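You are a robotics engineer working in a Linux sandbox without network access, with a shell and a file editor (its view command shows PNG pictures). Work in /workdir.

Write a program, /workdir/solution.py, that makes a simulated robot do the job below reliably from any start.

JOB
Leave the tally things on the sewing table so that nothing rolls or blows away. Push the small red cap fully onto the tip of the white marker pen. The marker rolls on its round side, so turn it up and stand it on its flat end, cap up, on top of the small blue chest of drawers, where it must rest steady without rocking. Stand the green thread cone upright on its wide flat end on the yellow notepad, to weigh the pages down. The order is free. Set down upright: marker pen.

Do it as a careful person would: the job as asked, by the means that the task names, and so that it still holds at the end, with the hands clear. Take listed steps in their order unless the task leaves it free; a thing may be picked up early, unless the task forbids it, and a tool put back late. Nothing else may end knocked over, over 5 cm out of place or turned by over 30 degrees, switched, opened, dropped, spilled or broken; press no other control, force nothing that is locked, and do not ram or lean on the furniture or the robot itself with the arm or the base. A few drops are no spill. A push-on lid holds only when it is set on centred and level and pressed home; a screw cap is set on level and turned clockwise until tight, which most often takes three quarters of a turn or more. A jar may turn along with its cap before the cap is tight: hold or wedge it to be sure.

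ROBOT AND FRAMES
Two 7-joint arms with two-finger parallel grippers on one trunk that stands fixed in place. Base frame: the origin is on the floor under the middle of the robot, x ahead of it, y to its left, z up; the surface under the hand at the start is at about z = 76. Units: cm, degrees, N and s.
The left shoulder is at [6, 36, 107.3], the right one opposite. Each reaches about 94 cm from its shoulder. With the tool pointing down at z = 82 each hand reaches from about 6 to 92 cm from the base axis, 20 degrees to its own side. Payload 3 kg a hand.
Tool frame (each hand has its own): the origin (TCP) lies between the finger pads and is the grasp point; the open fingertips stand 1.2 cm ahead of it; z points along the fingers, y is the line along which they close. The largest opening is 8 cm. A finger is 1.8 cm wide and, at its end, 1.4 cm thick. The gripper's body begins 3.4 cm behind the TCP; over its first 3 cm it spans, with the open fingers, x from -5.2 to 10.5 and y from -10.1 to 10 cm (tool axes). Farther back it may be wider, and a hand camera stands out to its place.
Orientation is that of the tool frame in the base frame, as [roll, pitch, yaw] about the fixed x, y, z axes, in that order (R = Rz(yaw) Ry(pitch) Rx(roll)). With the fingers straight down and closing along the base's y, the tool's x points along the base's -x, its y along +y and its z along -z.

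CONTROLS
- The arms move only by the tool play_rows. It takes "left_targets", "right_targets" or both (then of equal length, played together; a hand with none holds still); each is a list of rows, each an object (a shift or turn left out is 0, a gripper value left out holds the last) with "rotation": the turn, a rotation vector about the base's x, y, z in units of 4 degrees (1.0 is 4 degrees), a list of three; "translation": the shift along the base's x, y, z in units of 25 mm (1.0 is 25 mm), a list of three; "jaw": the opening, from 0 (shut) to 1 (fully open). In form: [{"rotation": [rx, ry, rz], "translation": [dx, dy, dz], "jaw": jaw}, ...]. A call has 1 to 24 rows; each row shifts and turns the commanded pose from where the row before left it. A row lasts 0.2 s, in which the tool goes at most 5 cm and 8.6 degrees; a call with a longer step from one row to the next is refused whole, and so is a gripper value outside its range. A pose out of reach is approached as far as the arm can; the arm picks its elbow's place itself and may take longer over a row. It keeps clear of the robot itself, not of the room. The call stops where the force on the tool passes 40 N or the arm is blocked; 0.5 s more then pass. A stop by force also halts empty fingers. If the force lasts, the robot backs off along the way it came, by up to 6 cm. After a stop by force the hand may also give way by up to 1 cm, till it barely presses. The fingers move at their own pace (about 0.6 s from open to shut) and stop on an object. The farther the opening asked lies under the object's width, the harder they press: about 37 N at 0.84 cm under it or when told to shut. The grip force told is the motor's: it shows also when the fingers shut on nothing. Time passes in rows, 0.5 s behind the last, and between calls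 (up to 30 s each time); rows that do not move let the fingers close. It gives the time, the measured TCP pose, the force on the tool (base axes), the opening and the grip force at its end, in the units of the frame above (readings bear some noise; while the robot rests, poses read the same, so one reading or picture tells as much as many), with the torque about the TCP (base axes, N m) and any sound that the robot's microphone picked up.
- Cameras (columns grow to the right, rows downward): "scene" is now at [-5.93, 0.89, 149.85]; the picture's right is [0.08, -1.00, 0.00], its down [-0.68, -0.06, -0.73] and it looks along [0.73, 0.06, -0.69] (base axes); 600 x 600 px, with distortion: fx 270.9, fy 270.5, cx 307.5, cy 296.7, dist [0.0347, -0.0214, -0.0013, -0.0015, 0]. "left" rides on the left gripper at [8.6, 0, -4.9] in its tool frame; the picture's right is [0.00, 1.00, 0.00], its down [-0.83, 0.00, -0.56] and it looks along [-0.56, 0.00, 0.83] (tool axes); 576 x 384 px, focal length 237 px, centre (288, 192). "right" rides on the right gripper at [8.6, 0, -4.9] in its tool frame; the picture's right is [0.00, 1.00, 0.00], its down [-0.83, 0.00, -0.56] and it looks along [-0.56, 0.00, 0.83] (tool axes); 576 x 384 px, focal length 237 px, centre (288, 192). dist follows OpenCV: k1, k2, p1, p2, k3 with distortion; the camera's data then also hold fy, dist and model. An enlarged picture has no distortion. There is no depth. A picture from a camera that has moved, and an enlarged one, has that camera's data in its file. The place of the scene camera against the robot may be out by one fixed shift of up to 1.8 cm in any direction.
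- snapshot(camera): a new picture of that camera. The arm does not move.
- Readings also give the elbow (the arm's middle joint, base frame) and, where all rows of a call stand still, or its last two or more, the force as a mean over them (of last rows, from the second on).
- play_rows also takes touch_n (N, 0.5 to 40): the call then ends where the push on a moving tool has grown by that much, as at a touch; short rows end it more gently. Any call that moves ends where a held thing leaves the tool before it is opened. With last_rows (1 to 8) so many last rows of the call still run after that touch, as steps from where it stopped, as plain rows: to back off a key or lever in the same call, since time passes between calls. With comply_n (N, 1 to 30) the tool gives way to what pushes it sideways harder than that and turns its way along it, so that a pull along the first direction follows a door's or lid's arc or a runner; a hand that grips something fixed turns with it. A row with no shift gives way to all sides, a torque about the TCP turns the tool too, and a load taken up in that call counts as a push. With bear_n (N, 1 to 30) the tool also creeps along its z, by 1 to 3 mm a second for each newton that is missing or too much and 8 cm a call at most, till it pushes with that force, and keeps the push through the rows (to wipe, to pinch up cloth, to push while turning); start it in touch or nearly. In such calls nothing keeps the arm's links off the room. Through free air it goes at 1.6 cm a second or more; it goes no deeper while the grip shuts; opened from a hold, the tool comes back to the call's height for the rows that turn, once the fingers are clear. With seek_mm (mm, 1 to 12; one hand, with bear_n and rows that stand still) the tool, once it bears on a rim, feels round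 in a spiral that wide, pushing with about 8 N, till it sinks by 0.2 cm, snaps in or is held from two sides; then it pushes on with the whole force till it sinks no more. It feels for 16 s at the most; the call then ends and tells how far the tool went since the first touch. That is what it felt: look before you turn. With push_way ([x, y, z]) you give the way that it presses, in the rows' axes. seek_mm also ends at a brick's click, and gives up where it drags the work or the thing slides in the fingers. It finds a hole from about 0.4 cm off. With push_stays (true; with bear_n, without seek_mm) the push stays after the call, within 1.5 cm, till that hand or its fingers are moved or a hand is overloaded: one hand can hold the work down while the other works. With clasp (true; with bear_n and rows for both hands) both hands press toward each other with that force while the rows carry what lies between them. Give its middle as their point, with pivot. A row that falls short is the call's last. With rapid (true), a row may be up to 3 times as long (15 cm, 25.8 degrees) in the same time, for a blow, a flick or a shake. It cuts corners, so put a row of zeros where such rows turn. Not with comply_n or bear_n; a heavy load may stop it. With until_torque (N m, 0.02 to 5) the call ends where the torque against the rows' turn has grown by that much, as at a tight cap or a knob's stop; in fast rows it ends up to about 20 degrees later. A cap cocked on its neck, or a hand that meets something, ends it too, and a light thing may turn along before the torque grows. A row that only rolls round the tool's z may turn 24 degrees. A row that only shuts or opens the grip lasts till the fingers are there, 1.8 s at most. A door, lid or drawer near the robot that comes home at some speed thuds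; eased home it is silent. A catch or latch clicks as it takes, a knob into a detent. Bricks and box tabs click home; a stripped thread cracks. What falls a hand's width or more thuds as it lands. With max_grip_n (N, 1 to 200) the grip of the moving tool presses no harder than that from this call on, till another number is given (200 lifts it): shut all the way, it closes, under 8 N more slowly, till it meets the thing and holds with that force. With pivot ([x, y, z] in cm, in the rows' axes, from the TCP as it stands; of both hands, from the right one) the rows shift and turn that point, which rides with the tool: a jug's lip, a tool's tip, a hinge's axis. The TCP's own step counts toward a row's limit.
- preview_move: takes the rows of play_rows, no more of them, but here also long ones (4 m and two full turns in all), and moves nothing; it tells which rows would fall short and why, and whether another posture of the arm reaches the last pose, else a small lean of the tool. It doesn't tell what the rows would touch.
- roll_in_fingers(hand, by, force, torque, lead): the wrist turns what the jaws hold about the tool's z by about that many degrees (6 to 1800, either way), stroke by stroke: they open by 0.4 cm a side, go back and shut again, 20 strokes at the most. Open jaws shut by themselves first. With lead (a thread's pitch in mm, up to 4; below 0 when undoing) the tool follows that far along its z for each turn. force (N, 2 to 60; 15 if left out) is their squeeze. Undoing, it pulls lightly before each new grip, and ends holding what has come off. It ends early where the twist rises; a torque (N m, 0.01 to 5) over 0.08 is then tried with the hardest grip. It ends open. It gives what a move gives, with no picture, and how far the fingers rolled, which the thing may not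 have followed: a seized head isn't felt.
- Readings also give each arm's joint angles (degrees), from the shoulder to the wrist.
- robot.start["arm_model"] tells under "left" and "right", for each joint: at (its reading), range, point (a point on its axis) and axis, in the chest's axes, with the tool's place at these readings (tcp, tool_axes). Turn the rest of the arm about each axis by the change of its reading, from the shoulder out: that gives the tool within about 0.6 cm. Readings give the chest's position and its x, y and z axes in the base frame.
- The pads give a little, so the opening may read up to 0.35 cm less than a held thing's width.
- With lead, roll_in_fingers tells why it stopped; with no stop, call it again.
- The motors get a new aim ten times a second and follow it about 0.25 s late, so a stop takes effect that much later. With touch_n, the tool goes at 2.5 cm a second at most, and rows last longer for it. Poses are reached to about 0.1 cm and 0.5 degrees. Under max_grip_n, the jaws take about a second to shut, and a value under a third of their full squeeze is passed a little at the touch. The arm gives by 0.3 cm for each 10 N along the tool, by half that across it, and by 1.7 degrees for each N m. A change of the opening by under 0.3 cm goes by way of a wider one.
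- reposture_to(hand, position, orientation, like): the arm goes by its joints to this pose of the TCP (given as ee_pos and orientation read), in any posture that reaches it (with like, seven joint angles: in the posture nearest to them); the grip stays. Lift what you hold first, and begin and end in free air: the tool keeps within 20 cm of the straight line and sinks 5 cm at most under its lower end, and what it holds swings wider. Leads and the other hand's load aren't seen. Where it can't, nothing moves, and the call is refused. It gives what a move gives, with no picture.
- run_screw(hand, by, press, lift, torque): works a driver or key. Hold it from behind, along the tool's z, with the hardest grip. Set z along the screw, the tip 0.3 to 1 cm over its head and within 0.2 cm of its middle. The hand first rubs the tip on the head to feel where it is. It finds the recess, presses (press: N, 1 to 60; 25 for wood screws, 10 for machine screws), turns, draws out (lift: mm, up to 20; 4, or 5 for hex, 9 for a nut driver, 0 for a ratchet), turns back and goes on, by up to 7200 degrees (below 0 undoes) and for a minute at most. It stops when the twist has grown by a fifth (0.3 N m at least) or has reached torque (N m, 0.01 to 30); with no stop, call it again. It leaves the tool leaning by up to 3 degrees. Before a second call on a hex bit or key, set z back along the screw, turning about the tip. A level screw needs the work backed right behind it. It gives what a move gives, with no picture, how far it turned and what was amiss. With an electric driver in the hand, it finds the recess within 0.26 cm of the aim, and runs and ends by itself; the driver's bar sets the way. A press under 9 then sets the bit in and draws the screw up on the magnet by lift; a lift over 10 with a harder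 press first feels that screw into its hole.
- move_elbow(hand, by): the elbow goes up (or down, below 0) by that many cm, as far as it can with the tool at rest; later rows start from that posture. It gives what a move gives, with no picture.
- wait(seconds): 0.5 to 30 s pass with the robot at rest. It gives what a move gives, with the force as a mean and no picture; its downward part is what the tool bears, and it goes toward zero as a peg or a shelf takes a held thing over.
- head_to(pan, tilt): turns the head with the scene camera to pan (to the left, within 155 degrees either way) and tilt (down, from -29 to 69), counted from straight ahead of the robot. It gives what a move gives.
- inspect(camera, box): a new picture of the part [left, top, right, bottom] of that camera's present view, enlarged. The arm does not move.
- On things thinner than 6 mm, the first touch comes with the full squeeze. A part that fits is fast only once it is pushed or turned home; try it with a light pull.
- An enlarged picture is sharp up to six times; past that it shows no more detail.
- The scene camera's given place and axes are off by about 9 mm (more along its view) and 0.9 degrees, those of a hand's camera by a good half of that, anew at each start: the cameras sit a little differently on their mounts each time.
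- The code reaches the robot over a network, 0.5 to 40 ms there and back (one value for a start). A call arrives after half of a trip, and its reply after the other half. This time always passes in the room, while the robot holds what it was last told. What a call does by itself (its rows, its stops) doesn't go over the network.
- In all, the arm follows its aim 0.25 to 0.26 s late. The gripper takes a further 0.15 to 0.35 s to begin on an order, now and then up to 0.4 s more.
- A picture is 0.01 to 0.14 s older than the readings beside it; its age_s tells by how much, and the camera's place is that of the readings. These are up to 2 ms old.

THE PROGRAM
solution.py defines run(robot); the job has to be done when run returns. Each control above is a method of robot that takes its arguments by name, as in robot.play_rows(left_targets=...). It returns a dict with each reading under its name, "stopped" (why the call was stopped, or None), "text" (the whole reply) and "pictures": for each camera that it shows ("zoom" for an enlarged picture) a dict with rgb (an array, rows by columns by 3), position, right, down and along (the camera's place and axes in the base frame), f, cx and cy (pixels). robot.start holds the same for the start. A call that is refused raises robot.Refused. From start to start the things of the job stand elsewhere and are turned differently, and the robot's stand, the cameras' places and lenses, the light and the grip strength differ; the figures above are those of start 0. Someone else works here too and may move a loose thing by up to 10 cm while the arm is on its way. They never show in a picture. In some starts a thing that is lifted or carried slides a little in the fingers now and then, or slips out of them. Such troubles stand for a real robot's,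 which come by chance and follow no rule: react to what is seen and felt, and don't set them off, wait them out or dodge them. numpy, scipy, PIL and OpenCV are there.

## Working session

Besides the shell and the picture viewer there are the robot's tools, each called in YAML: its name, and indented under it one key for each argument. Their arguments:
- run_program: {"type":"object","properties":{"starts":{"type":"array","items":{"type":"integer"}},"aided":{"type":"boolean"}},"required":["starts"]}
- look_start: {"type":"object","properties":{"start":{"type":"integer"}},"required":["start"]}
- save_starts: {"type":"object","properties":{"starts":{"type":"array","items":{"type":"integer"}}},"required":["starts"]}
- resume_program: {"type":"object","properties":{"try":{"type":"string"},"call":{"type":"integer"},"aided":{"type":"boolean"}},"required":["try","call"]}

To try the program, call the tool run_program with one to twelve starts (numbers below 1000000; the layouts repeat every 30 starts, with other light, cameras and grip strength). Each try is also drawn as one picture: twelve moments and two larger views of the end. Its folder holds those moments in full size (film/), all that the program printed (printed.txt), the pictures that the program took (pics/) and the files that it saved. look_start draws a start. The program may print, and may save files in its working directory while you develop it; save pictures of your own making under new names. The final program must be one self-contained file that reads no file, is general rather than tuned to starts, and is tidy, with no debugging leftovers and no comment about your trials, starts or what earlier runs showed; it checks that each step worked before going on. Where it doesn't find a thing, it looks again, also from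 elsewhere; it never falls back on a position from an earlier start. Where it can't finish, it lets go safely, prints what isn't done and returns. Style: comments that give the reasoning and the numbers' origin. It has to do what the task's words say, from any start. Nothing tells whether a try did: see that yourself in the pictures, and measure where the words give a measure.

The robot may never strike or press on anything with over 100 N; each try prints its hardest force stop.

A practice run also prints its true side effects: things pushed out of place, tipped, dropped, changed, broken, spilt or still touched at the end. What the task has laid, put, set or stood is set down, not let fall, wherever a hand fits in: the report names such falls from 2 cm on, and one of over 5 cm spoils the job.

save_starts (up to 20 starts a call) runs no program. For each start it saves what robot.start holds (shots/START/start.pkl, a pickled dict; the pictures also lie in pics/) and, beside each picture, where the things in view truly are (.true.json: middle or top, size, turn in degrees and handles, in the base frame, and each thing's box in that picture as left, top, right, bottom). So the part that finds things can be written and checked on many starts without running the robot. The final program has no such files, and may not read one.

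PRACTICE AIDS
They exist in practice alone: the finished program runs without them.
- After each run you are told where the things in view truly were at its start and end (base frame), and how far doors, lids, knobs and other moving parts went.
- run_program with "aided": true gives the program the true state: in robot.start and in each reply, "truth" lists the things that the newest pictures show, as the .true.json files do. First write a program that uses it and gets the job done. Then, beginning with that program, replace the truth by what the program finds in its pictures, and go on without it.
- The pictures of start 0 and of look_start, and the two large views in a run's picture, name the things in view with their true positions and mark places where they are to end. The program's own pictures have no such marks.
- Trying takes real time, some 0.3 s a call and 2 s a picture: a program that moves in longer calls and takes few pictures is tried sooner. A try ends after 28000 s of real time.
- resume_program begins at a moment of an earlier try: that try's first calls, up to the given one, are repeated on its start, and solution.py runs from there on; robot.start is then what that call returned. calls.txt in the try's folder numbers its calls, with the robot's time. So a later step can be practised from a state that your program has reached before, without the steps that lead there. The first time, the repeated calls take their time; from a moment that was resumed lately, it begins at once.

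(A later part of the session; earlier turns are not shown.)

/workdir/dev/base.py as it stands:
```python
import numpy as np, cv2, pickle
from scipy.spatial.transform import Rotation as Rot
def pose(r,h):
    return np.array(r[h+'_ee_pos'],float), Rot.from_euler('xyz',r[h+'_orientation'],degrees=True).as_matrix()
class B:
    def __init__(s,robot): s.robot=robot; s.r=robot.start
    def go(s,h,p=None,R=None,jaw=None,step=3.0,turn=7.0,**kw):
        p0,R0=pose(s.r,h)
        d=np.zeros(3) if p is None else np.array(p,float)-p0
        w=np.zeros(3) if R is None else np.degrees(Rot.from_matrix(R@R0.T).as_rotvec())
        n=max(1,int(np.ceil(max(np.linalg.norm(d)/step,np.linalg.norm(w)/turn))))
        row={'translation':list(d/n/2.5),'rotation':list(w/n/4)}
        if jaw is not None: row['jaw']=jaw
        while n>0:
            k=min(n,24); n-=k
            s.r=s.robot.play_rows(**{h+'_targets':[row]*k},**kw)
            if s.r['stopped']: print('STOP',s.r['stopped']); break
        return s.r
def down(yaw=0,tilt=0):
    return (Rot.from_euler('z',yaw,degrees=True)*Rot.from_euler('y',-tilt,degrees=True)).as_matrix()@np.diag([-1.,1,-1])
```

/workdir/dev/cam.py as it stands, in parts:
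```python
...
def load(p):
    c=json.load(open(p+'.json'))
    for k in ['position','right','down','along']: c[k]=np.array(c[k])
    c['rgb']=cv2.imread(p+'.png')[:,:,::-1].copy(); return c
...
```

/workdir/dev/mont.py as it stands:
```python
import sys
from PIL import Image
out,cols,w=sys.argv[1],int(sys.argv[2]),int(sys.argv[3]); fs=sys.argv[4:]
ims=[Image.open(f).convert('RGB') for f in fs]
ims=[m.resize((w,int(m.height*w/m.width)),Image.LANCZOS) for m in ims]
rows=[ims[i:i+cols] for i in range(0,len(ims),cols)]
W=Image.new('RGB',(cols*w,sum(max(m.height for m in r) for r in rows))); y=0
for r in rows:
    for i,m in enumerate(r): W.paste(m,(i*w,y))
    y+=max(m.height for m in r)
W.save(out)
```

resume_program:
  try: "006_start0"
  call: 41
  aided: true

```text
start 0: the program ran to its end; ended at 70 s after 31 calls; force stops 0; side effects: marker/cap is still touched; picture: runs/008_start0/film.png
truly, at the start (base frame, cm): marker pen middle [61.9, 25.9, 76.9], turned 124.0 degrees; small parts chest middle [79.3, 28.1, 82.1], turned -99.0 degrees; green thread cone middle [54.9, -26.2, 82.0], turned -90.0 degrees; tally pad middle [77.0, -28.2, 76.4], turned 179.0 degrees; red thread cone middle [73.5, -9.0, 89.0], turned 180.0 degrees; marker cap middle [58.0, 14.8, 78.3], turned 180.0 degrees; upper parts drawer middle [79.2, 27.3, 83.7], slid to 0.0 (shut 0.0, open 11.0); lower parts drawer middle [79.2, 27.3, 77.9], slid to 0.0 (shut 0.0, open 11.0); handwheel middle [88.3, 14.5, 96.2], turned to 0.0 degrees (shut 0.0, open 360.0); stitch length dial middle [96.5, 20.6, 92.8], turned to -15.0 degrees (shut -105.0, open 105.0)
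truly, at the end (base frame, cm): marker pen middle [77.1, 28.2, 94.3], turned -104.0 degrees; small parts chest middle [79.3, 28.1, 82.1], turned -99.0 degrees; green thread cone middle [54.9, -26.2, 82.0], turned -90.0 degrees; tally pad middle [77.0, -28.2, 76.4], turned 179.0 degrees; marker cap middle [77.1, 28.0, 100.9], turned -180.0 degrees; upper parts drawer middle [79.2, 27.3, 83.7], slid to 0.0 (shut 0.0, open 11.0); handwheel middle [88.3, 14.5, 96.2], turned to 0.0 degrees (shut 0.0, open 360.0); speed dial middle [93.9, 18.5, 103.7], turned to 0.0 degrees (shut -90.0, open 90.0); stitch length dial middle [96.5, 20.6, 92.8], turned to -15.0 degrees (shut -105.0, open 105.0); bobbin winder latch middle [93.3, 11.9, 102.0], turned to -35.0 degrees (shut -35.0, open 10.0); lower parts drawer middle [79.2, 27.3, 77.9], slid to 0.0 (shut 0.0, open 11.0); red thread cone middle [73.5, -9.0, 89.0], turned 180.0 degrees; reverse lever middle [96.3, 21.0, 86.8], turned to -0.0 degrees (shut 0.0, open 25.0); binding strip middle [107.7, 16.0, 76.3]; binding strip middle [108.7, 17.4, 76.3]; binding strip middle [110.2, 16.4, 76.3]
truly, parts that move: upper parts drawer slides from 0 (shut) to 110 (open) mm: 0 at the start, 0 to 0 on the way, 0 at the end; lower parts drawer slides from 0 (shut) to 110 (open) mm: 0 at the start, 0 to 0 on the way, 0 at the end; handwheel turns from 0 (shut) to 360 (open) degrees: 0 at the start, 0 to 0 on the way, 0 at the end; stitch length dial turns from -105 (shut) to 105 (open) degrees: -15 at the start, -15 to -15 on the way, -15 at the end; speed dial turns from -90 (shut) to 90 (open) degrees: 0 at the start, 0 to 0 on the way, 0 at the end; bobbin winder latch turns from -35 (shut) to 10 (open) degrees: -35 at the start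, -35 to -35 on the way, -35 at the end; reverse lever turns from 0 (shut) to 25 (open) degrees: -0 at the start, -0 to -0 on the way, -0 at the end
   [77.3, 28.05, 104.18] [-179.9, 19.9, 179.7]
   [77.14, 28.11, 104.26] [-179.9, 19.9, -179.8]
   [77.15, 28.11, 104.14] [-179.9, 19.9, -179.8]
   [77.24, 28.05, 104.19] [179.7, 20.2, 179.7]
   [77.13, 28.0, 104.19] [179.7, 20.2, 179.7]
   [77.24, 28.05, 104.26] [-179.7, 19.8, -179.6]
   [77.19, 28.14, 104.24] [179.9, 20.1, 179.9]
   [77.07, 27.99, 104.22] [179.9, 20.1, 179.9]
   [77.17, 28.1, 103.16] [179.9, 20.1, 179.9]
   [77.2, 28.09, 103.2] [-179.5, 19.6, -180.0]
   [77.18, 28.02, 103.16] [179.9, 20.1, 179.9]
   [77.18, 28.1, 103.16] [179.9, 20.1, -179.6]
   [77.19, 28.02, 103.27] [179.9, 20.1, 179.9]
   [77.19, 28.01, 103.26] [179.9, 20.1, 179.9]
   [77.17, 28.12, 103.14] [180.0, 19.6, 179.9]
   [77.13, 28.06, 103.2] [179.9, 20.1, 179.9]
down [77.13, 28.06, 103.12] F [0.0, -0.7, 0.3] [0.0, -0.01, 0.04] [] [([77.1, 28.2, 94.3], 0), ([77.1, 28.1, 102.0], 0)]
down [77.22, 28.08, 103.0] F [0.0, -0.9, 0.1] [-0.01, -0.04, 0.0] [] [([77.1, 28.2, 94.3], 0), ([77.2, 28.1, 101.9], 1)]
down [77.15, 28.04, 102.98] F [-0.4, -0.2, 3.0] [0.05, 0.01, 0.0] [] [([77.1, 28.2, 94.3], 0), ([77.1, 28.1, 101.8], 1)]
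down [77.05, 28.04, 102.96] F [0.0, -0.1, 4.0] [0.01, 0.01, 0.01] [] [([77.0, 28.2, 94.3], 1), ([77.0, 28.0, 101.8], 1)]
down [77.05, 28.04, 102.96] F [0.3, 0.1, 3.8] [-0.02, 0.02, 0.0] [] [([77.0, 28.2, 94.3], 1), ([77.0, 28.0, 101.8], 1)]
down [77.12, 28.03, 102.97] F [-0.1, 0.8, 6.2] [-0.02, -0.01, 0.01] [] [([77.1, 28.2, 94.3], 1), ([77.1, 28.0, 101.8], 1)]
down [77.13, 27.99, 102.97] F [0.4, -1.2, 7.7] [0.0, 0.01, 0.02] [] [([77.1, 28.2, 94.3], 1), ([77.1, 28.0, 101.8], 1)]
down [77.13, 28.03, 102.31] F [0.0, 0.0, -0.1] [0.01, -0.04, 0.01] [] [([77.1, 28.3, 94.3], 1), ([77.1, 28.0, 101.2], 0)]
down [77.15, 28.01, 102.24] F [-0.3, -0.1, 0.1] [0.01, 0.01, 0.0] [] [([77.1, 28.2, 94.3], 1), ([77.1, 28.0, 101.1], 0)]
down [77.14, 28.0, 102.23] F [-0.5, 0.2, -0.2] [0.01, 0.0, 0.01] [] [([77.1, 28.2, 94.3], 1), ([77.1, 28.0, 101.1], 0)]
down [77.14, 27.99, 102.13] F [0.4, -0.6, -1.0] [0.01, 0.0, 0.01] [] [([77.1, 28.2, 94.3], 1), ([77.1, 28.0, 101.0], 0)]
down [77.13, 27.99, 102.02] F [-0.3, 0.1, 0.8] [-0.02, 0.01, 0.04] [] [([77.1, 28.2, 94.3], 1), ([77.1, 28.0, 100.9], 0)]
```

```bash
cd /workdir; tail -2 runs/008_start0/calls.txt; cat dev/base.py > solution.py; cat >> solution.py <<'E'
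def run(robot):
    b=B(robot); st=robot.start
    def say(tag):
        r=b.r; print(tag,r['left_ee_pos'],'F',r['left_force'],[l[:250] for l in r['text'].split('\n') if not l.startswith(('left_','right_','chest','head','time','left joints','right joints'))],[(t['centre'],t['tilt']) for t in r.get('truth',[]) if t['name'].startswith('marker')])
    b.r=robot.play_rows(left_targets=[{'translation':[0,0,-.1/2.5]}]*10); say('down')
    for k in range(24):
        b.r=robot.play_rows(left_targets=[{'translation':[0,0,-.12/2.5]}]*1+[{}]*2); say('down')
        if b.r['stopped'] or b.r['left_force'][2]>32: break
    robot.inspect(camera='left',box=[216,125,360,221]); 
    b.r=robot.play_rows(left_targets=[{'translation':[0,0,.1]}]*8+[{}]*2); say('up')
    print(b.r.keys())
E
```

```text
71 69.9 s inspect
72 70.0 s inspect
```

resume_program:
  try: "008_start0"
  call: 72
  aided: true

```text
start 0: the program ran to its end; ended at 79 s after 7 calls; force stops 0; side effects: marker/cap is still touched; picture: runs/009_start0/film.png
truly, at the start (base frame, cm): marker pen middle [61.9, 25.9, 76.9], turned 124.0 degrees; small parts chest middle [79.3, 28.1, 82.1], turned -99.0 degrees; green thread cone middle [54.9, -26.2, 82.0], turned -90.0 degrees; tally pad middle [77.0, -28.2, 76.4], turned 179.0 degrees; red thread cone middle [73.5, -9.0, 89.0], turned 180.0 degrees; marker cap middle [58.0, 14.8, 78.3], turned 180.0 degrees; upper parts drawer middle [79.2, 27.3, 83.7], slid to 0.0 (shut 0.0, open 11.0); lower parts drawer middle [79.2, 27.3, 77.9], slid to 0.0 (shut 0.0, open 11.0); handwheel middle [88.3, 14.5, 96.2], turned to 0.0 degrees (shut 0.0, open 360.0); stitch length dial middle [96.5, 20.6, 92.8], turned to -15.0 degrees (shut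 -105.0, open 105.0)
truly, at the end (base frame, cm): marker pen middle [77.2, 28.2, 94.3], turned -104.0 degrees; small parts chest middle [79.3, 28.1, 82.1], turned -99.0 degrees; green thread cone middle [54.9, -26.2, 82.0], turned -90.0 degrees; tally pad middle [77.0, -28.2, 76.4], turned 179.0 degrees; marker cap middle [77.1, 28.0, 101.8], turned -180.0 degrees; handwheel middle [88.3, 14.5, 96.2], turned to 0.0 degrees (shut 0.0, open 360.0); upper parts drawer middle [79.2, 27.3, 83.7], slid to 0.0 (shut 0.0, open 11.0); speed dial middle [93.9, 18.5, 103.7], turned to 0.0 degrees (shut -90.0, open 90.0); bobbin winder latch middle [93.3, 11.9, 102.0], turned to -35.0 degrees (shut -35.0, open 10.0); stitch length dial middle [96.5, 20.6, 92.8], turned to -15.0 degrees (shut -105.0, open 105.0); red thread cone middle [73.5, -9.0, 89.0], turned 180.0 degrees; lower parts drawer middle [79.2, 27.3, 77.9], slid to 0.0 (shut 0.0, open 11.0); reverse lever middle [96.3, 21.0, 86.8], turned to -0.0 degrees (shut 0.0, open 25.0); binding strip middle [107.7, 16.0, 76.3]; binding strip middle [108.7, 17.4, 76.3]; binding strip middle [110.2, 16.4, 76.3]
truly, parts that move: upper parts drawer slides from 0 (shut) to 110 (open) mm: 0 at the start, 0 to 0 on the way, 0 at the end; lower parts drawer slides from 0 (shut) to 110 (open) mm: 0 at the start, 0 to 0 on the way, 0 at the end; handwheel turns from 0 (shut) to 360 (open) degrees: 0 at the start, 0 to 0 on the way, 0 at the end; stitch length dial turns from -105 (shut) to 105 (open) degrees: -15 at the start, -15 to -15 on the way, -15 at the end; speed dial turns from -90 (shut) to 90 (open) degrees: 0 at the start, 0 to 0 on the way, 0 at the end; bobbin winder latch turns from -35 (shut) to 10 (open) degrees: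 -35 at the start, -35 to -35 on the way, -35 at the end; reverse lever turns from 0 (shut) to 25 (open) degrees: -0 at the start, -0 to -0 on the way, -0 at the end
down [77.34, 27.93, 102.87] F [0.2, -0.2, 26.9] [] [([77.3, 28.1, 94.3], 2), ([77.3, 27.9, 101.7], 2)]
down [77.29, 27.94, 102.86] F [0.1, -0.1, 27.8] [] [([77.3, 28.1, 94.3], 2), ([77.3, 27.9, 101.7], 2)]
down [77.3, 27.86, 102.87] F [0.5, 0.0, 30.0] [] [([77.3, 28.1, 94.3], 3), ([77.3, 27.9, 101.7], 2)]
down [77.3, 27.82, 102.84] F [-0.4, -0.4, 31.7] [] [([77.3, 28.1, 94.3], 3), ([77.3, 27.8, 101.7], 2)]
down [77.32, 27.83, 102.83] F [0.8, 0.0, 33.2] [] [([77.3, 28.1, 94.3], 3), ([77.3, 27.8, 101.7], 3)]
up [77.11, 28.03, 102.92] F [0.3, -0.1, 7.4] [] [([77.2, 28.2, 94.3], 1), ([77.1, 28.0, 101.8], 1)]
dict_keys(['stopped', 'text', 'time', 'left_ee_pos', 'left_orientation', 'left_force', 'left_mean force', 'left_wrist_torque', 'left_opening', 'left_grip_force', 'left_joint angles', 'left_elbow', 'right_ee_pos', 'right_orientation', 'right_force', 'right_mean force', 'right_wrist_torque', 'right_opening', 'right_grip_force', 'right_joint angles', 'right_elbow', "left joints allow a turn about the tool's z of", 'chest position', 'chest axes', 'head pan, tilt', 'truth', 'pictures'])
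```

```bash
cd /workdir; cat dev/base.py > solution.py; cat >> solution.py <<'E'
def run(robot):
    b=B(robot); st=robot.start
    def rows(d,n,**kw): b.r=robot.play_rows(left_targets=[{'translation':list(np.array(d,float)/n/2.5)}]*n,**kw); return np.array(b.r['left_ee_pos'])
    p=np.array(b.r['left_ee_pos']); p=rows([77.13,28.03,103.6]-p,4)
    rng=np.random.default_rng(0); c=np.zeros(2); L=[]
    for k in range(70):
        p0=p; p=rows([0,0,102.4-p[2]],12,touch_n=3)
        L.append([*c,*p0,*p,p[2]<102.8]); 
        if k<8 or p[2]<102.8: print(k,c.round(2),p0,p,b.r['left_force'])
        p=rows([0,0,103.6-p[2]],4)
        if k>=7:
            n=rng.uniform(-.12,.12,2)+[77.13,28.03]-np.mean([np.array(l[5:7])-l[:2] for l in L],0); p=rows([*(n-c),0],1); c=n
    np.save('pecks.npy',np.array(L))
    p=rows([*(np.mean([l[:2] for l in L if l[-1]],0)-c),0],1)
    for k in range(20):
        p=rows([0,0,102.4-p[2]],12,touch_n=3)
        if p[2]<102.8: break
        p=rows([0,0,103.6-p[2]],4)
    print('in after',k)
    def say(tag):
        r=b.r; print(tag,r['left_ee_pos'],'F',r['left_force'],[l[:250] for l in r['text'].split('\n') if not l.startswith(('left_','right_','chest','head','time','left joints','right joints'))],[(t['centre'],t['tilt']) for t in r.get('truth',[]) if t['name'].startswith('marker')])
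    rows([0,0,-3],24,touch_n=3); say('touch')
    for k in range(14):
        b.r=robot.play_rows(left_targets=[{'translation':[0,0,-.12/2.5]}]*1+[{}]*2); say('down')
        if b.r['stopped'] or b.r['left_force'][2]>30: break
    robot.inspect(camera='left',box=[216,125,360,221]); 
    b.r=robot.play_rows(left_targets=[{'translation':[0,0,.1]}]*8+[{}]*2); say('up')
E
```

```text
(no output)
```

resume_program:
  try: "006_start0"
  call: 41
  aided: true

```text
start 0: the program crashed; ended at 354 s after 205 calls; force stops 0; side effects: marker/cap is still touched; picture: runs/010_start0/film.png
truly, at the start (base frame, cm): marker pen middle [61.9, 25.9, 76.9], turned 124.0 degrees; small parts chest middle [79.3, 28.1, 82.1], turned -99.0 degrees; green thread cone middle [54.9, -26.2, 82.0], turned -90.0 degrees; tally pad middle [77.0, -28.2, 76.4], turned 179.0 degrees; red thread cone middle [73.5, -9.0, 89.0], turned 180.0 degrees; marker cap middle [58.0, 14.8, 78.3], turned 180.0 degrees; upper parts drawer middle [79.2, 27.3, 83.7], slid to 0.0 (shut 0.0, open 11.0); lower parts drawer middle [79.2, 27.3, 77.9], slid to 0.0 (shut 0.0, open 11.0); handwheel middle [88.3, 14.5, 96.2], turned to 0.0 degrees (shut 0.0, open 360.0); stitch length dial middle [96.5, 20.6, 92.8], turned to -15.0 degrees (shut -105.0, open 105.0)
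truly, at the end (base frame, cm): marker pen middle [77.2, 28.2, 94.3], turned -103.0 degrees; small parts chest middle [79.3, 28.1, 82.1], turned -99.0 degrees; green thread cone middle [54.9, -26.2, 82.0], turned -90.0 degrees; tally pad middle [77.0, -28.2, 76.4], turned 179.0 degrees; marker cap middle [77.1, 28.0, 102.3], turned -180.0 degrees; handwheel middle [88.3, 14.5, 96.2], turned to 0.0 degrees (shut 0.0, open 360.0); speed dial middle [93.9, 18.5, 103.7], turned to 0.0 degrees (shut -90.0, open 90.0); upper parts drawer middle [79.2, 27.3, 83.7], slid to 0.0 (shut 0.0, open 11.0); bobbin winder latch middle [93.3, 11.9, 102.0], turned to -35.0 degrees (shut -35.0, open 10.0); stitch length dial middle [96.5, 20.6, 92.8], turned to -15.0 degrees (shut -105.0, open 105.0); red thread cone middle [73.5, -9.0, 89.0], turned 180.0 degrees; lower parts drawer middle [79.2, 27.3, 77.9], slid to 0.0 (shut 0.0, open 11.0); reverse lever middle [96.3, 21.0, 86.8], turned to -0.0 degrees (shut 0.0, open 25.0); binding strip middle [107.7, 16.0, 76.3]; binding strip middle [108.7, 17.4, 76.3]; binding strip middle [110.5, 16.0, 76.6]
truly, parts that move: upper parts drawer slides from 0 (shut) to 110 (open) mm: 0 at the start, 0 to 0 on the way, 0 at the end; lower parts drawer slides from 0 (shut) to 110 (open) mm: 0 at the start, 0 to 0 on the way, 0 at the end; handwheel turns from 0 (shut) to 360 (open) degrees: 0 at the start, 0 to 0 on the way, 0 at the end; stitch length dial turns from -105 (shut) to 105 (open) degrees: -15 at the start, -15 to -15 on the way, -15 at the end; speed dial turns from -90 (shut) to 90 (open) degrees: 0 at the start, 0 to 0 on the way, 0 at the end; bobbin winder latch turns from -35 (shut) to 10 (open) degrees: -35 at the start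, -35 to -35 on the way, -35 at the end; reverse lever turns from 0 (shut) to 25 (open) degrees: -0 at the start, -0 to -0 on the way, -0 at the end
0 [0. 0.] [ 77.26  28.04 103.57] [ 77.27  28.09 102.97] [0.2, 0.5, 0.9]
1 [0. 0.] [ 77.29  28.09 103.59] [ 77.28  28.07 102.98] [0.5, 0.1, 1.3]
2 [0. 0.] [ 77.35  28.09 103.6 ] [ 77.24  28.04 102.95] [0.1, 0.2, 0.5]
3 [0. 0.] [ 77.35  28.19 103.55] [ 77.26  28.09 102.99] [-0.1, 0.3, 1.1]
4 [0. 0.] [ 77.28  28.2  103.57] [ 77.29  28.12 102.99] [0.4, 0.4, 1.0]
5 [0. 0.] [ 77.33  28.11 103.58] [ 77.31  28.08 102.99] [0.3, 0.9, 0.6]
6 [0. 0.] [ 77.32  28.09 103.58] [ 77.28  28.07 102.97] [0.1, 0.4, 0.8]
7 [0. 0.] [ 77.28  28.08 103.7 ] [ 77.28  28.08 102.99] [1.1, -0.1, 0.3]
  return _methods._mean(a, axis=axis, dtype=dtype,
  ret = ret.dtype.type(ret / rcount)
Traceback (most recent call last):
  File "solution.py", line 34, in run
    p=rows([*(np.mean([l[:2] for l in L if l[-1]],0)-c),0],1)
  File "solution.py", line 23, in rows
    def rows(d,n,**kw): b.r=robot.play_rows(left_targets=[{'translation':list(np.array(d,float)/n/2.5)}]*n,**kw); return np.array(b.r['left_ee_pos'])
                            ~~~~~~~~~~~~~~~^^^^^^^^^^^^^^^^^^^^^^^^^^^^^^^^^^^^^^^^^^^^^^^^^^^^^^^^^^^^^^^^^^^^^
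Refused: NaN is not a number from -60 to 60
```

```bash
cd /workdir; python3 -c "
import numpy as np
np.set_printoptions(precision=2,suppress=True,linewidth=200)
L=np.load('runs/010_start0/pecks.npy'); e=L[:,5:7]-L[:,:2]; print(e.mean(0),e.std(0))
d=L[:,5:7]-[77.13,28.03]; o=np.argsort(np.hypot(*d.T)); print(np.c_[d[o[:25]],L[o[:25],7]].T)"
```

```text
[77.28 28.11] [0.04 0.04]
[[  0.01  -0.03  -0.03   0.03   0.     0.04   0.03  -0.01   0.05   0.05   0.04  -0.06   0.04   0.05  -0.03   0.03   0.06   0.04  -0.07   0.08   0.08   0.03   0.08  -0.09   0.07]
 [ -0.01   0.01   0.01   0.02   0.04   0.    -0.03  -0.05  -0.02  -0.02   0.04   0.02  -0.05   0.04   0.06  -0.06   0.04  -0.06  -0.03   0.     0.01   0.08   0.04   0.02  -0.06]
 [102.99 102.99 102.96 102.97 102.98 102.97 102.98 102.98 102.99 102.99 102.99 102.97 102.98 103.   102.97 102.99 102.99 102.99 102.97 102.98 102.97 102.98 102.98 102.98 102.99]]
```

```bash
cd /workdir; sed -i 's/p=rows(\[0,0,102.4-p\[2\]\],12,touch_n=3)/p=rows([0,0,102.2-p[2]],10,touch_n=12)/; s/range(70)/range(50)/; s/if k<8 or p\[2\]<102.8/if p[2]<102.8/; s/if k>=7:/if k>=0:/; s/uniform(-.12,.12,2)/uniform(-.16,.16,2)/' solution.py; grep -n "touch_n" solution.py
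```

```text
27:        p0=p; p=rows([0,0,102.2-p[2]],10,touch_n=12)
36:        p=rows([0,0,102.2-p[2]],10,touch_n=12)
42:    rows([0,0,-3],24,touch_n=3); say('touch')
```

resume_program:
  try: "006_start0"
  call: 41
  aided: true

```text
start 0: the program crashed; ended at 276 s after 152 calls; force stops 0; side effects: marker/cap is still touched; picture: runs/011_start0/film.png
truly, at the start (base frame, cm): marker pen middle [61.9, 25.9, 76.9], turned 124.0 degrees; small parts chest middle [79.3, 28.1, 82.1], turned -99.0 degrees; green thread cone middle [54.9, -26.2, 82.0], turned -90.0 degrees; tally pad middle [77.0, -28.2, 76.4], turned 179.0 degrees; red thread cone middle [73.5, -9.0, 89.0], turned 180.0 degrees; marker cap middle [58.0, 14.8, 78.3], turned 180.0 degrees; upper parts drawer middle [79.2, 27.3, 83.7], slid to 0.0 (shut 0.0, open 11.0); lower parts drawer middle [79.2, 27.3, 77.9], slid to 0.0 (shut 0.0, open 11.0); handwheel middle [88.3, 14.5, 96.2], turned to 0.0 degrees (shut 0.0, open 360.0); stitch length dial middle [96.5, 20.6, 92.8], turned to -15.0 degrees (shut -105.0, open 105.0)
truly, at the end (base frame, cm): marker pen middle [77.4, 28.3, 94.3], turned -106.0 degrees; small parts chest middle [79.3, 28.1, 82.1], turned -99.0 degrees; green thread cone middle [54.9, -26.2, 82.0], turned -90.0 degrees; tally pad middle [77.0, -28.2, 76.4], turned 179.0 degrees; marker cap middle [77.2, 28.2, 101.8], turned -180.0 degrees; handwheel middle [88.3, 14.5, 96.2], turned to 0.0 degrees (shut 0.0, open 360.0); speed dial middle [93.9, 18.5, 103.7], turned to 0.0 degrees (shut -90.0, open 90.0); upper parts drawer middle [79.2, 27.3, 83.7], slid to 0.0 (shut 0.0, open 11.0); bobbin winder latch middle [93.3, 11.9, 102.0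], turned to -35.0 degrees (shut -35.0, open 10.0); stitch length dial middle [96.5, 20.6, 92.8], turned to -15.0 degrees (shut -105.0, open 105.0); red thread cone middle [73.5, -9.0, 89.0], turned 180.0 degrees; lower parts drawer middle [79.2, 27.3, 77.9], slid to 0.0 (shut 0.0, open 11.0); reverse lever middle [96.3, 21.0, 86.8], turned to -0.0 degrees (shut 0.0, open 25.0); binding strip middle [107.7, 16.0, 76.3]; binding strip middle [108.7, 17.4, 76.3]; binding strip middle [110.5, 16.0, 76.6]
truly, parts that move: upper parts drawer slides from 0 (shut) to 110 (open) mm: 0 at the start, 0 to 0 on the way, 0 at the end; lower parts drawer slides from 0 (shut) to 110 (open) mm: 0 at the start, 0 to 0 on the way, 0 at the end; handwheel turns from 0 (shut) to 360 (open) degrees: 0 at the start, 0 to 0 on the way, 0 at the end; stitch length dial turns from -105 (shut) to 105 (open) degrees: -15 at the start, -15 to -15 on the way, -15 at the end; speed dial turns from -90 (shut) to 90 (open) degrees: 0 at the start, 0 to 0 on the way, 0 at the end; bobbin winder latch turns from -35 (shut) to 10 (open) degrees: -35 at the start, -35 to -35 on the way, -35 at the end; reverse lever turns from 0 (shut) to 25 (open) degrees: -0 at the start, -0 to -0 on the way, -0 at the end
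  return _methods._mean(a, axis=axis, dtype=dtype,
  ret = ret.dtype.type(ret / rcount)
Traceback (most recent call last):
  File "solution.py", line 34, in run
    p=rows([*(np.mean([l[:2] for l in L if l[-1]],0)-c),0],1)
  File "solution.py", line 23, in rows
    def rows(d,n,**kw): b.r=robot.play_rows(left_targets=[{'translation':list(np.array(d,float)/n/2.5)}]*n,**kw); return np.array(b.r['left_ee_pos'])
                            ~~~~~~~~~~~~~~~^^^^^^^^^^^^^^^^^^^^^^^^^^^^^^^^^^^^^^^^^^^^^^^^^^^^^^^^^^^^^^^^^^^^^
Refused: NaN is not a number from -60 to 60
```

```bash
cd /workdir; python3 -c "
import numpy as np
np.set_printoptions(precision=2,suppress=True,linewidth=200)
L=np.load('runs/011_start0/pecks.npy'); print((L[:,5:8]-[77.13,28.03,102.99]).T)"; python3 dev/mont.py pics/m.png 2 800 $(ls runs/008_start0/pics/*zoom.png | head -2) runs/009_start0/pics/*zoom.png; cat runs/008_start0/calls.txt | tail -16 | tr '\n' ';'
```

```text
[[ 0.18  0.09 -0.16  0.07  0.07  0.03  0.15  0.02  0.17  0.1   0.03 -0.13  0.08  0.07  0.13  0.04  0.1  -0.21 -0.01 -0.05  0.13  0.01  0.05  0.   -0.11 -0.05  0.09  0.05 -0.02  0.01 -0.11  0.
  -0.1  -0.05  0.    0.01 -0.04  0.04  0.06  0.08  0.2   0.11  0.09 -0.03  0.12 -0.15  0.17 -0.13  0.16 -0.11]
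 [ 0.02 -0.13 -0.14  0.16  0.04  0.12 -0.13 -0.09 -0.07  0.03 -0.03 -0.11  0.09 -0.06  0.21  0.05 -0.07  0.08 -0.04  0.09 -0.07 -0.04 -0.07  0.22  0.04  0.14 -0.01 -0.12 -0.05  0.08 -0.1  -0.04
  -0.01  0.03  0.18 -0.07  0.15  0.06 -0.02  0.15 -0.06 -0.01  0.04  0.04  0.16  0.01  0.13  0.13  0.17  0.06]
 [-0.06 -0.09 -0.08 -0.04 -0.02 -0.05 -0.07 -0.06 -0.1  -0.06 -0.08 -0.09 -0.1  -0.1  -0.1  -0.11 -0.1  -0.1  -0.1  -0.11 -0.02 -0.07 -0.08 -0.08 -0.11 -0.1  -0.11 -0.1  -0.1  -0.08 -0.11 -0.13
  -0.1  -0.12 -0.11 -0.09 -0.1  -0.12 -0.12 -0.1  -0.11 -0.11 -0.12 -0.11 -0.11 -0.11 -0.11 -0.13 -0.11 -0.11]]
57 56.4 s play_rows;58 56.4 s inspect;59 57.5 s play_rows;60 58.7 s play_rows;61 59.8 s play_rows;62 60.9 s play_rows;63 62.0 s play_rows;64 63.2 s play_rows;65 64.3 s play_rows;66 65.4 s play_rows;67 66.5 s play_rows;68 67.7 s play_rows;69 68.8 s play_rows;70 69.9 s play_rows;71 69.9 s inspect;72 70.0 s inspect;
```

View /workdir/pics/m.png

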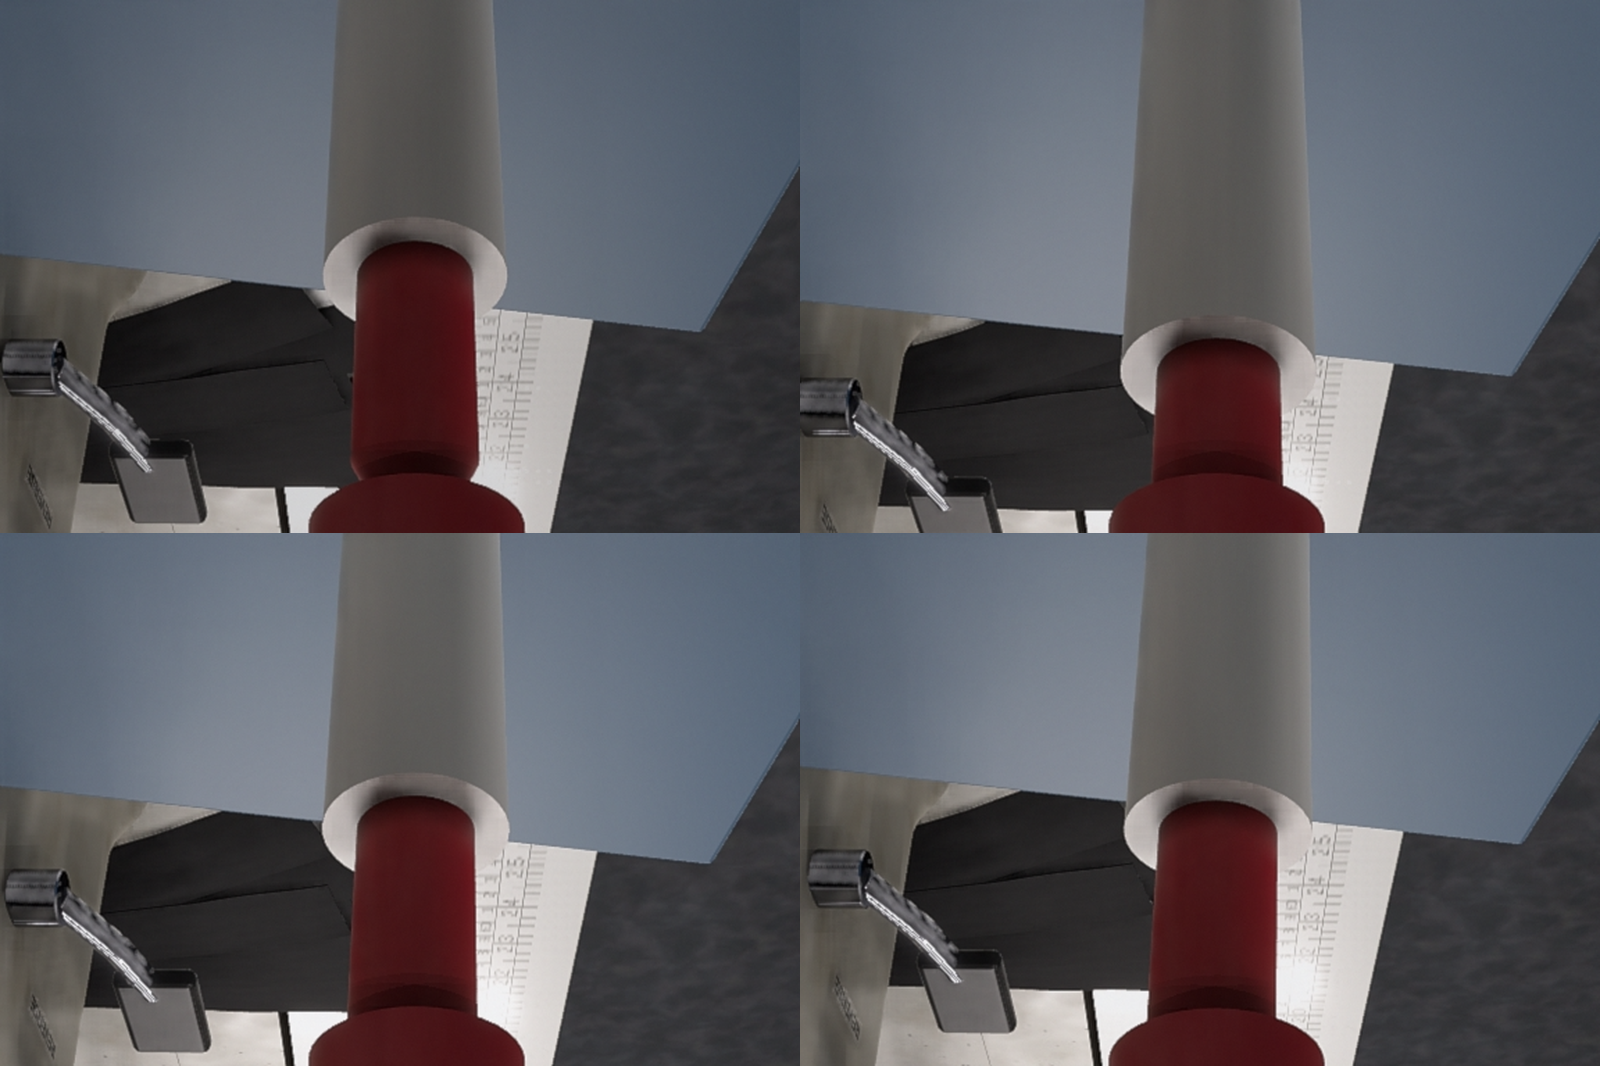

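```bash
cd /workdir; cat dev/base.py > solution.py; cat >> solution.py <<'E'
def run(robot):
    b=B(robot); st=robot.start
    R3=down(0,20); off=R3.T@np.array([0,.17,-3.52]); N=np.array([77.13,28.23,99.47]); u=np.array([-1.,0,0]); v=np.array([0,1.,0])
    def mouth():
        p,R=pose(b.r,'left'); return p+R@off
    def mv(d,dth,n,**kw):
        p,R=pose(b.r,'left')
        b.r=robot.play_rows(left_targets=[{'translation':list(np.array(d,float)/n/2.5),'rotation':list(-v*dth/n/4)}]*n,pivot=list(R@off),**kw)
    def rel():
        m=mouth()-N; t=[t for t in b.r['truth'] if t['name']=='marker pen']
        return f"u{m@u:.2f} v{m@v:.2f} h{m[2]:.2f} F{b.r['left_force'][2]:.0f} t{t[0]['tilt'] if t else ''}"
    Z=np.array([0,0,1.]); TH=15
    for du,dv in [(0,0),(0,0),(.1,0),(-.1,0),(0,.07),(0,-.07),(.05,.12),(-.05,-.12),(.2,0),(0,0)]:
        t=[t for t in b.r['truth'] if t['name']=='marker pen'][0]['centre']
        mv(N+1.4*Z-mouth(),0,4); mv(N+1.4*Z+(.15+du)*u+dv*v-mouth(),TH,6)
        mv(-.9*Z,0,4); m=mouth(); mv(N+.4*Z+(.15+du)*u+dv*v-m,0,1)
        out=[]
        mv(-.8*Z,0,12,touch_n=1.5); out.append(rel())
        mv(.07*Z,0,1); out.append(rel())
        mv(-.35*u,0,4); out.append(rel())
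        mv(-.5*Z,0,10,touch_n=1.5); out.append(rel())
        for k in range(3):
            mv(.03*Z,-TH/3,3);  mv(-.3*Z,0,6,touch_n=1.5); out.append(rel())
        print(du,dv,t,'|'.join(out))
        mv(.2*u,0,2)
        mv((N[2]+1.4-mouth()[2])*Z,0,8)
        b.go('left',None,R3)
E
```

```text
(no output)
```

resume_program:
  try: "006_start0"
  call: 41
  aided: true

```text
start 0: the program ran to its end; ended at 271 s after 170 calls; force stops 0; side effects: marker/cap is still touched; picture: runs/012_start0/film.png
truly, at the start (base frame, cm): marker pen middle [61.9, 25.9, 76.9], turned 124.0 degrees; small parts chest middle [79.3, 28.1, 82.1], turned -99.0 degrees; green thread cone middle [54.9, -26.2, 82.0], turned -90.0 degrees; tally pad middle [77.0, -28.2, 76.4], turned 179.0 degrees; red thread cone middle [73.5, -9.0, 89.0], turned 180.0 degrees; marker cap middle [58.0, 14.8, 78.3], turned 180.0 degrees; upper parts drawer middle [79.2, 27.3, 83.7], slid to 0.0 (shut 0.0, open 11.0); lower parts drawer middle [79.2, 27.3, 77.9], slid to 0.0 (shut 0.0, open 11.0); handwheel middle [88.3, 14.5, 96.2], turned to 0.0 degrees (shut 0.0, open 360.0); stitch length dial middle [96.5, 20.6, 92.8], turned to -15.0 degrees (shut -105.0, open 105.0)
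truly, at the end (base frame, cm): marker pen middle [77.5, 28.3, 94.3], turned -101.0 degrees; small parts chest middle [79.3, 28.1, 82.1], turned -99.0 degrees; green thread cone middle [54.9, -26.2, 82.0], turned -90.0 degrees; tally pad middle [77.0, -28.2, 76.4], turned 179.0 degrees; marker cap middle [77.1, 28.1, 103.3], turned -180.0 degrees; speed dial middle [93.9, 18.5, 103.7], turned to 0.0 degrees (shut -90.0, open 90.0); handwheel middle [88.3, 14.5, 96.2], turned to 0.0 degrees (shut 0.0, open 360.0); upper parts drawer middle [79.2, 27.3, 83.7], slid to 0.0 (shut 0.0, open 11.0); bobbin winder latch middle [93.3, 11.9, 102.0], turned to -35.0 degrees (shut -35.0, open 10.0); stitch length dial middle [96.5, 20.6, 92.8], turned to -15.0 degrees (shut -105.0, open 105.0); red thread cone middle [73.5, -9.0, 89.0], turned 180.0 degrees; lower parts drawer middle [79.2, 27.3, 77.9], slid to 0.0 (shut 0.0, open 11.0); reverse lever middle [96.3, 21.0, 86.8], turned to -0.0 degrees (shut 0.0, open 25.0); binding strip middle [107.7, 16.0, 76.3]; binding strip middle [108.7, 17.4, 76.3]
truly, parts that move: upper parts drawer slides from 0 (shut) to 110 (open) mm: 0 at the start, 0 to 0 on the way, 0 at the end; lower parts drawer slides from 0 (shut) to 110 (open) mm: 0 at the start, 0 to 0 on the way, 0 at the end; handwheel turns from 0 (shut) to 360 (open) degrees: 0 at the start, 0 to 0 on the way, 0 at the end; stitch length dial turns from -105 (shut) to 105 (open) degrees: -15 at the start, -15 to -15 on the way, -15 at the end; speed dial turns from -90 (shut) to 90 (open) degrees: 0 at the start, 0 to 0 on the way, 0 at the end; bobbin winder latch turns from -35 (shut) to 10 (open) degrees: -35 at the start, -35 to -35 on the way, -35 at the end;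 reverse lever turns from 0 (shut) to 25 (open) degrees: -0 at the start, -0 to -0 on the way, -0 at the end
0 0 [77.1, 28.2, 94.3] u0.07 v-0.02 h-0.08 F-0 t0|u0.07 v-0.02 h0.04 F-0 t0|u-0.28 v0.01 h-0.01 F0 t1|u-0.18 v0.03 h-0.13 F-1 t1|u-0.28 v0.02 h-0.28 F0 t3|u-0.23 v-0.03 h-0.53 F-1 t3|u-0.17 v-0.04 h-0.78 F-0 t1
0 0 [77.2, 28.2, 94.3] u0.12 v0.01 h0.66 F0 t0|u0.12 v-0.05 h0.68 F0 t0|u-0.20 v0.04 h0.60 F-0 t0|u-0.25 v0.06 h0.16 F0 t0|u-0.20 v0.00 h0.10 F0 t0|u-0.24 v0.05 h0.04 F1 t0|u-0.27 v-0.04 h0.02 F0 t0
0.1 0 [77.3, 28.2, 94.3] u0.24 v-0.02 h-0.04 F0 t1|u0.33 v-0.04 h-0.02 F0 t2|u-0.02 v0.02 h0.09 F-0 t0|u-0.02 v-0.00 h-0.04 F1 t0|u-0.02 v0.03 h-0.04 F2 t1|u-0.09 v-0.05 h-0.05 F1 t0|u-0.06 v0.02 h-0.02 F0 t0
-0.1 0 [77.3, 28.2, 94.3] u0.01 v0.03 h-0.03 F1 t0|u0.02 v0.03 h-0.03 F1 t0|u-0.31 v0.05 h0.02 F0 t1|u-0.29 v0.04 h-0.20 F-0 t1|u-0.35 v-0.02 h-0.34 F-0 t5|u-0.41 v-0.02 h-0.55 F0 t4|u-0.29 v-0.00 h-0.77 F0 t1
0 0.07 [77.4, 28.3, 94.3] u0.19 v0.03 h-0.01 F1 t2|u0.17 v-0.06 h0.06 F-0 t2|u-0.20 v0.07 h-0.01 F-0 t0|u-0.18 v0.07 h-0.06 F1 t0|u-0.13 v0.02 h-0.04 F1 t0|u-0.19 v-0.07 h-0.01 F0 t0|u-0.17 v-0.03 h-0.00 F0 t0
0 -0.07 [77.5, 28.3, 94.3] u0.17 v-0.12 h0.72 F2 t1|u0.27 v-0.13 h0.74 F1 t1|u-0.06 v-0.09 h0.77 F2 t1|u-0.16 v-0.09 h0.77 F1 t2|u-0.17 v-0.13 h0.51 F-1 t0|u-0.18 v-0.06 h0.23 F1 t0|u-0.09 v-0.12 h-0.01 F0 t0
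0.05 0.12 [77.5, 28.3, 94.3] u0.18 v0.18 h-0.02 F0 t2|u0.18 v0.18 h0.06 F-1 t2|u-0.15 v0.16 h-0.00 F-1 t0|u-0.13 v0.14 h-0.04 F1 t1|u-0.16 v0.08 h-0.04 F0 t0|u-0.22 v0.11 h-0.03 F1 t0|u-0.20 v0.16 h-0.00 F1 t0
-0.05 -0.12 [77.5, 28.3, 94.3] u0.20 v-0.09 h-0.04 F0 t2|u0.19 v-0.09 h0.03 F-0 t2|u-0.18 v-0.12 h0.09 F0 t0|u-0.13 v-0.11 h-0.03 F0 t1|u-0.16 v-0.06 h-0.03 F1 t1|u-0.09 v-0.10 h-0.06 F1 t0|u-0.16 v-0.14 h0.01 F1 t1
0.2 0 [77.5, 28.3, 94.3] u0.32 v-0.06 h0.70 F1 t1|u0.36 v-0.05 h0.71 F1 t1|u0.01 v-0.04 h0.71 F3 t2|u0.04 v-0.04 h0.70 F1 t3|u-0.03 v-0.04 h0.72 F0 t3|u-0.00 v-0.03 h0.44 F-0 t3|u0.00 v-0.01 h0.17 F-0 t3
0 0 [77.5, 28.3, 94.3] u0.16 v0.04 h-0.01 F1 t2|u0.16 v0.04 h-0.01 F1 t2|u-0.19 v0.06 h0.01 F0 t0|u-0.18 v0.03 h-0.02 F2 t0|u-0.17 v-0.02 h-0.04 F1 t0|u-0.24 v0.04 h-0.01 F0 t0|u-0.17 v0.03 h0.00 F1 t0
```

```bash
cd /workdir; cat dev/base.py > solution.py; cat >> solution.py <<'E'
def run(robot):
    b=B(robot); st=robot.start
    R3=down(0,20); off=R3.T@np.array([0,.17,-3.52]); N=np.array([77.13,28.23,99.47]); u=np.array([-1.,0,0]); v=np.array([0,1.,0])
    def mouth():
        p,R=pose(b.r,'left'); return p+R@off
    def mv(d,dth,n,**kw):
        p,R=pose(b.r,'left')
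        b.r=robot.play_rows(left_targets=[{'translation':list(np.array(d,float)/n/2.5),'rotation':list(-v*dth/n/4)}]*n,pivot=list(R@off),**kw)
    def pen(): return [t for t in b.r['truth'] if t['name']=='marker pen'][0]
    def rel():
        m=mouth()-N
        return f"u{m@u:.2f} v{m@v:.2f} h{m[2]:.2f} t{pen()['tilt']}"
    Z=np.array([0,0,1.]); TH=17
    L=[(0,0),(.1,0),(-.1,0),(0,.08),(0,-.08),(.1,.12),(-.1,-.12),(.2,0),(0,0),(0,0),(0,0),(0,0)]
    for i,(du,dv) in enumerate(L):
        mv(N+1.4*Z-mouth(),0,4); b.r=robot.wait(seconds=1)
        N[:2]=pen()['centre'][:2]; N[:2]+=du*u[:2]+dv*v[:2]
        mv(N+1.4*Z-mouth(),0,4); mv(-1.0*Z,0,6,touch_n=1.5); out=[rel()]
        mv(N+.3*Z+.15*u-mouth(),TH,6)
        mv(-.6*Z,0,12,touch_n=1.5); out.append(rel())
        mv(.08*Z,0,1); out.append(rel())
        mv(-.4*u,0,4); out.append(rel())
        mv(-.5*Z,0,10,touch_n=1.5); out.append(rel())
        for k in range(3):
            mv(.03*Z+.05*u*k,-TH/3,3);  mv(-.3*Z,0,6,touch_n=1.5); out.append(rel())
        ok=mouth()[2]-N[2]<-.6
        print(du,dv,ok,pen()['centre'],'|'.join(out))
        d=N-mouth(); d[2]=0; mv(d,0,2)
        if ok and i>=9: break
        mv((N[2]+1.4-mouth()[2])*Z,0,8)
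        b.go('left',None,R3)
    def say(tag):
        r=b.r; print(tag,rel(),r['left_force'],[l[:250] for l in r['text'].split('\n') if not l.startswith(('left_','right_','chest','head','time','left joints','right joints','stopped'))],[t['centre'][2] for t in r.get('truth',[]) if t['name'].startswith('marker')])
    mv(-2.5*Z,0,24,touch_n=3); say('touch')
    for k in range(14):
        b.r=robot.play_rows(left_targets=[{'translation':[0,0,-.15/2.5]}]*1+[{}]*2); say('down')
        if b.r['stopped'] or b.r['left_force'][2]>30: break
    robot.inspect(camera='left',box=[216,125,360,221]); 
    b.r=robot.play_rows(left_targets=[{'translation':[0,0,.1]}]*8+[{}]*2); say('up')
E
```

```text
(no output)
```

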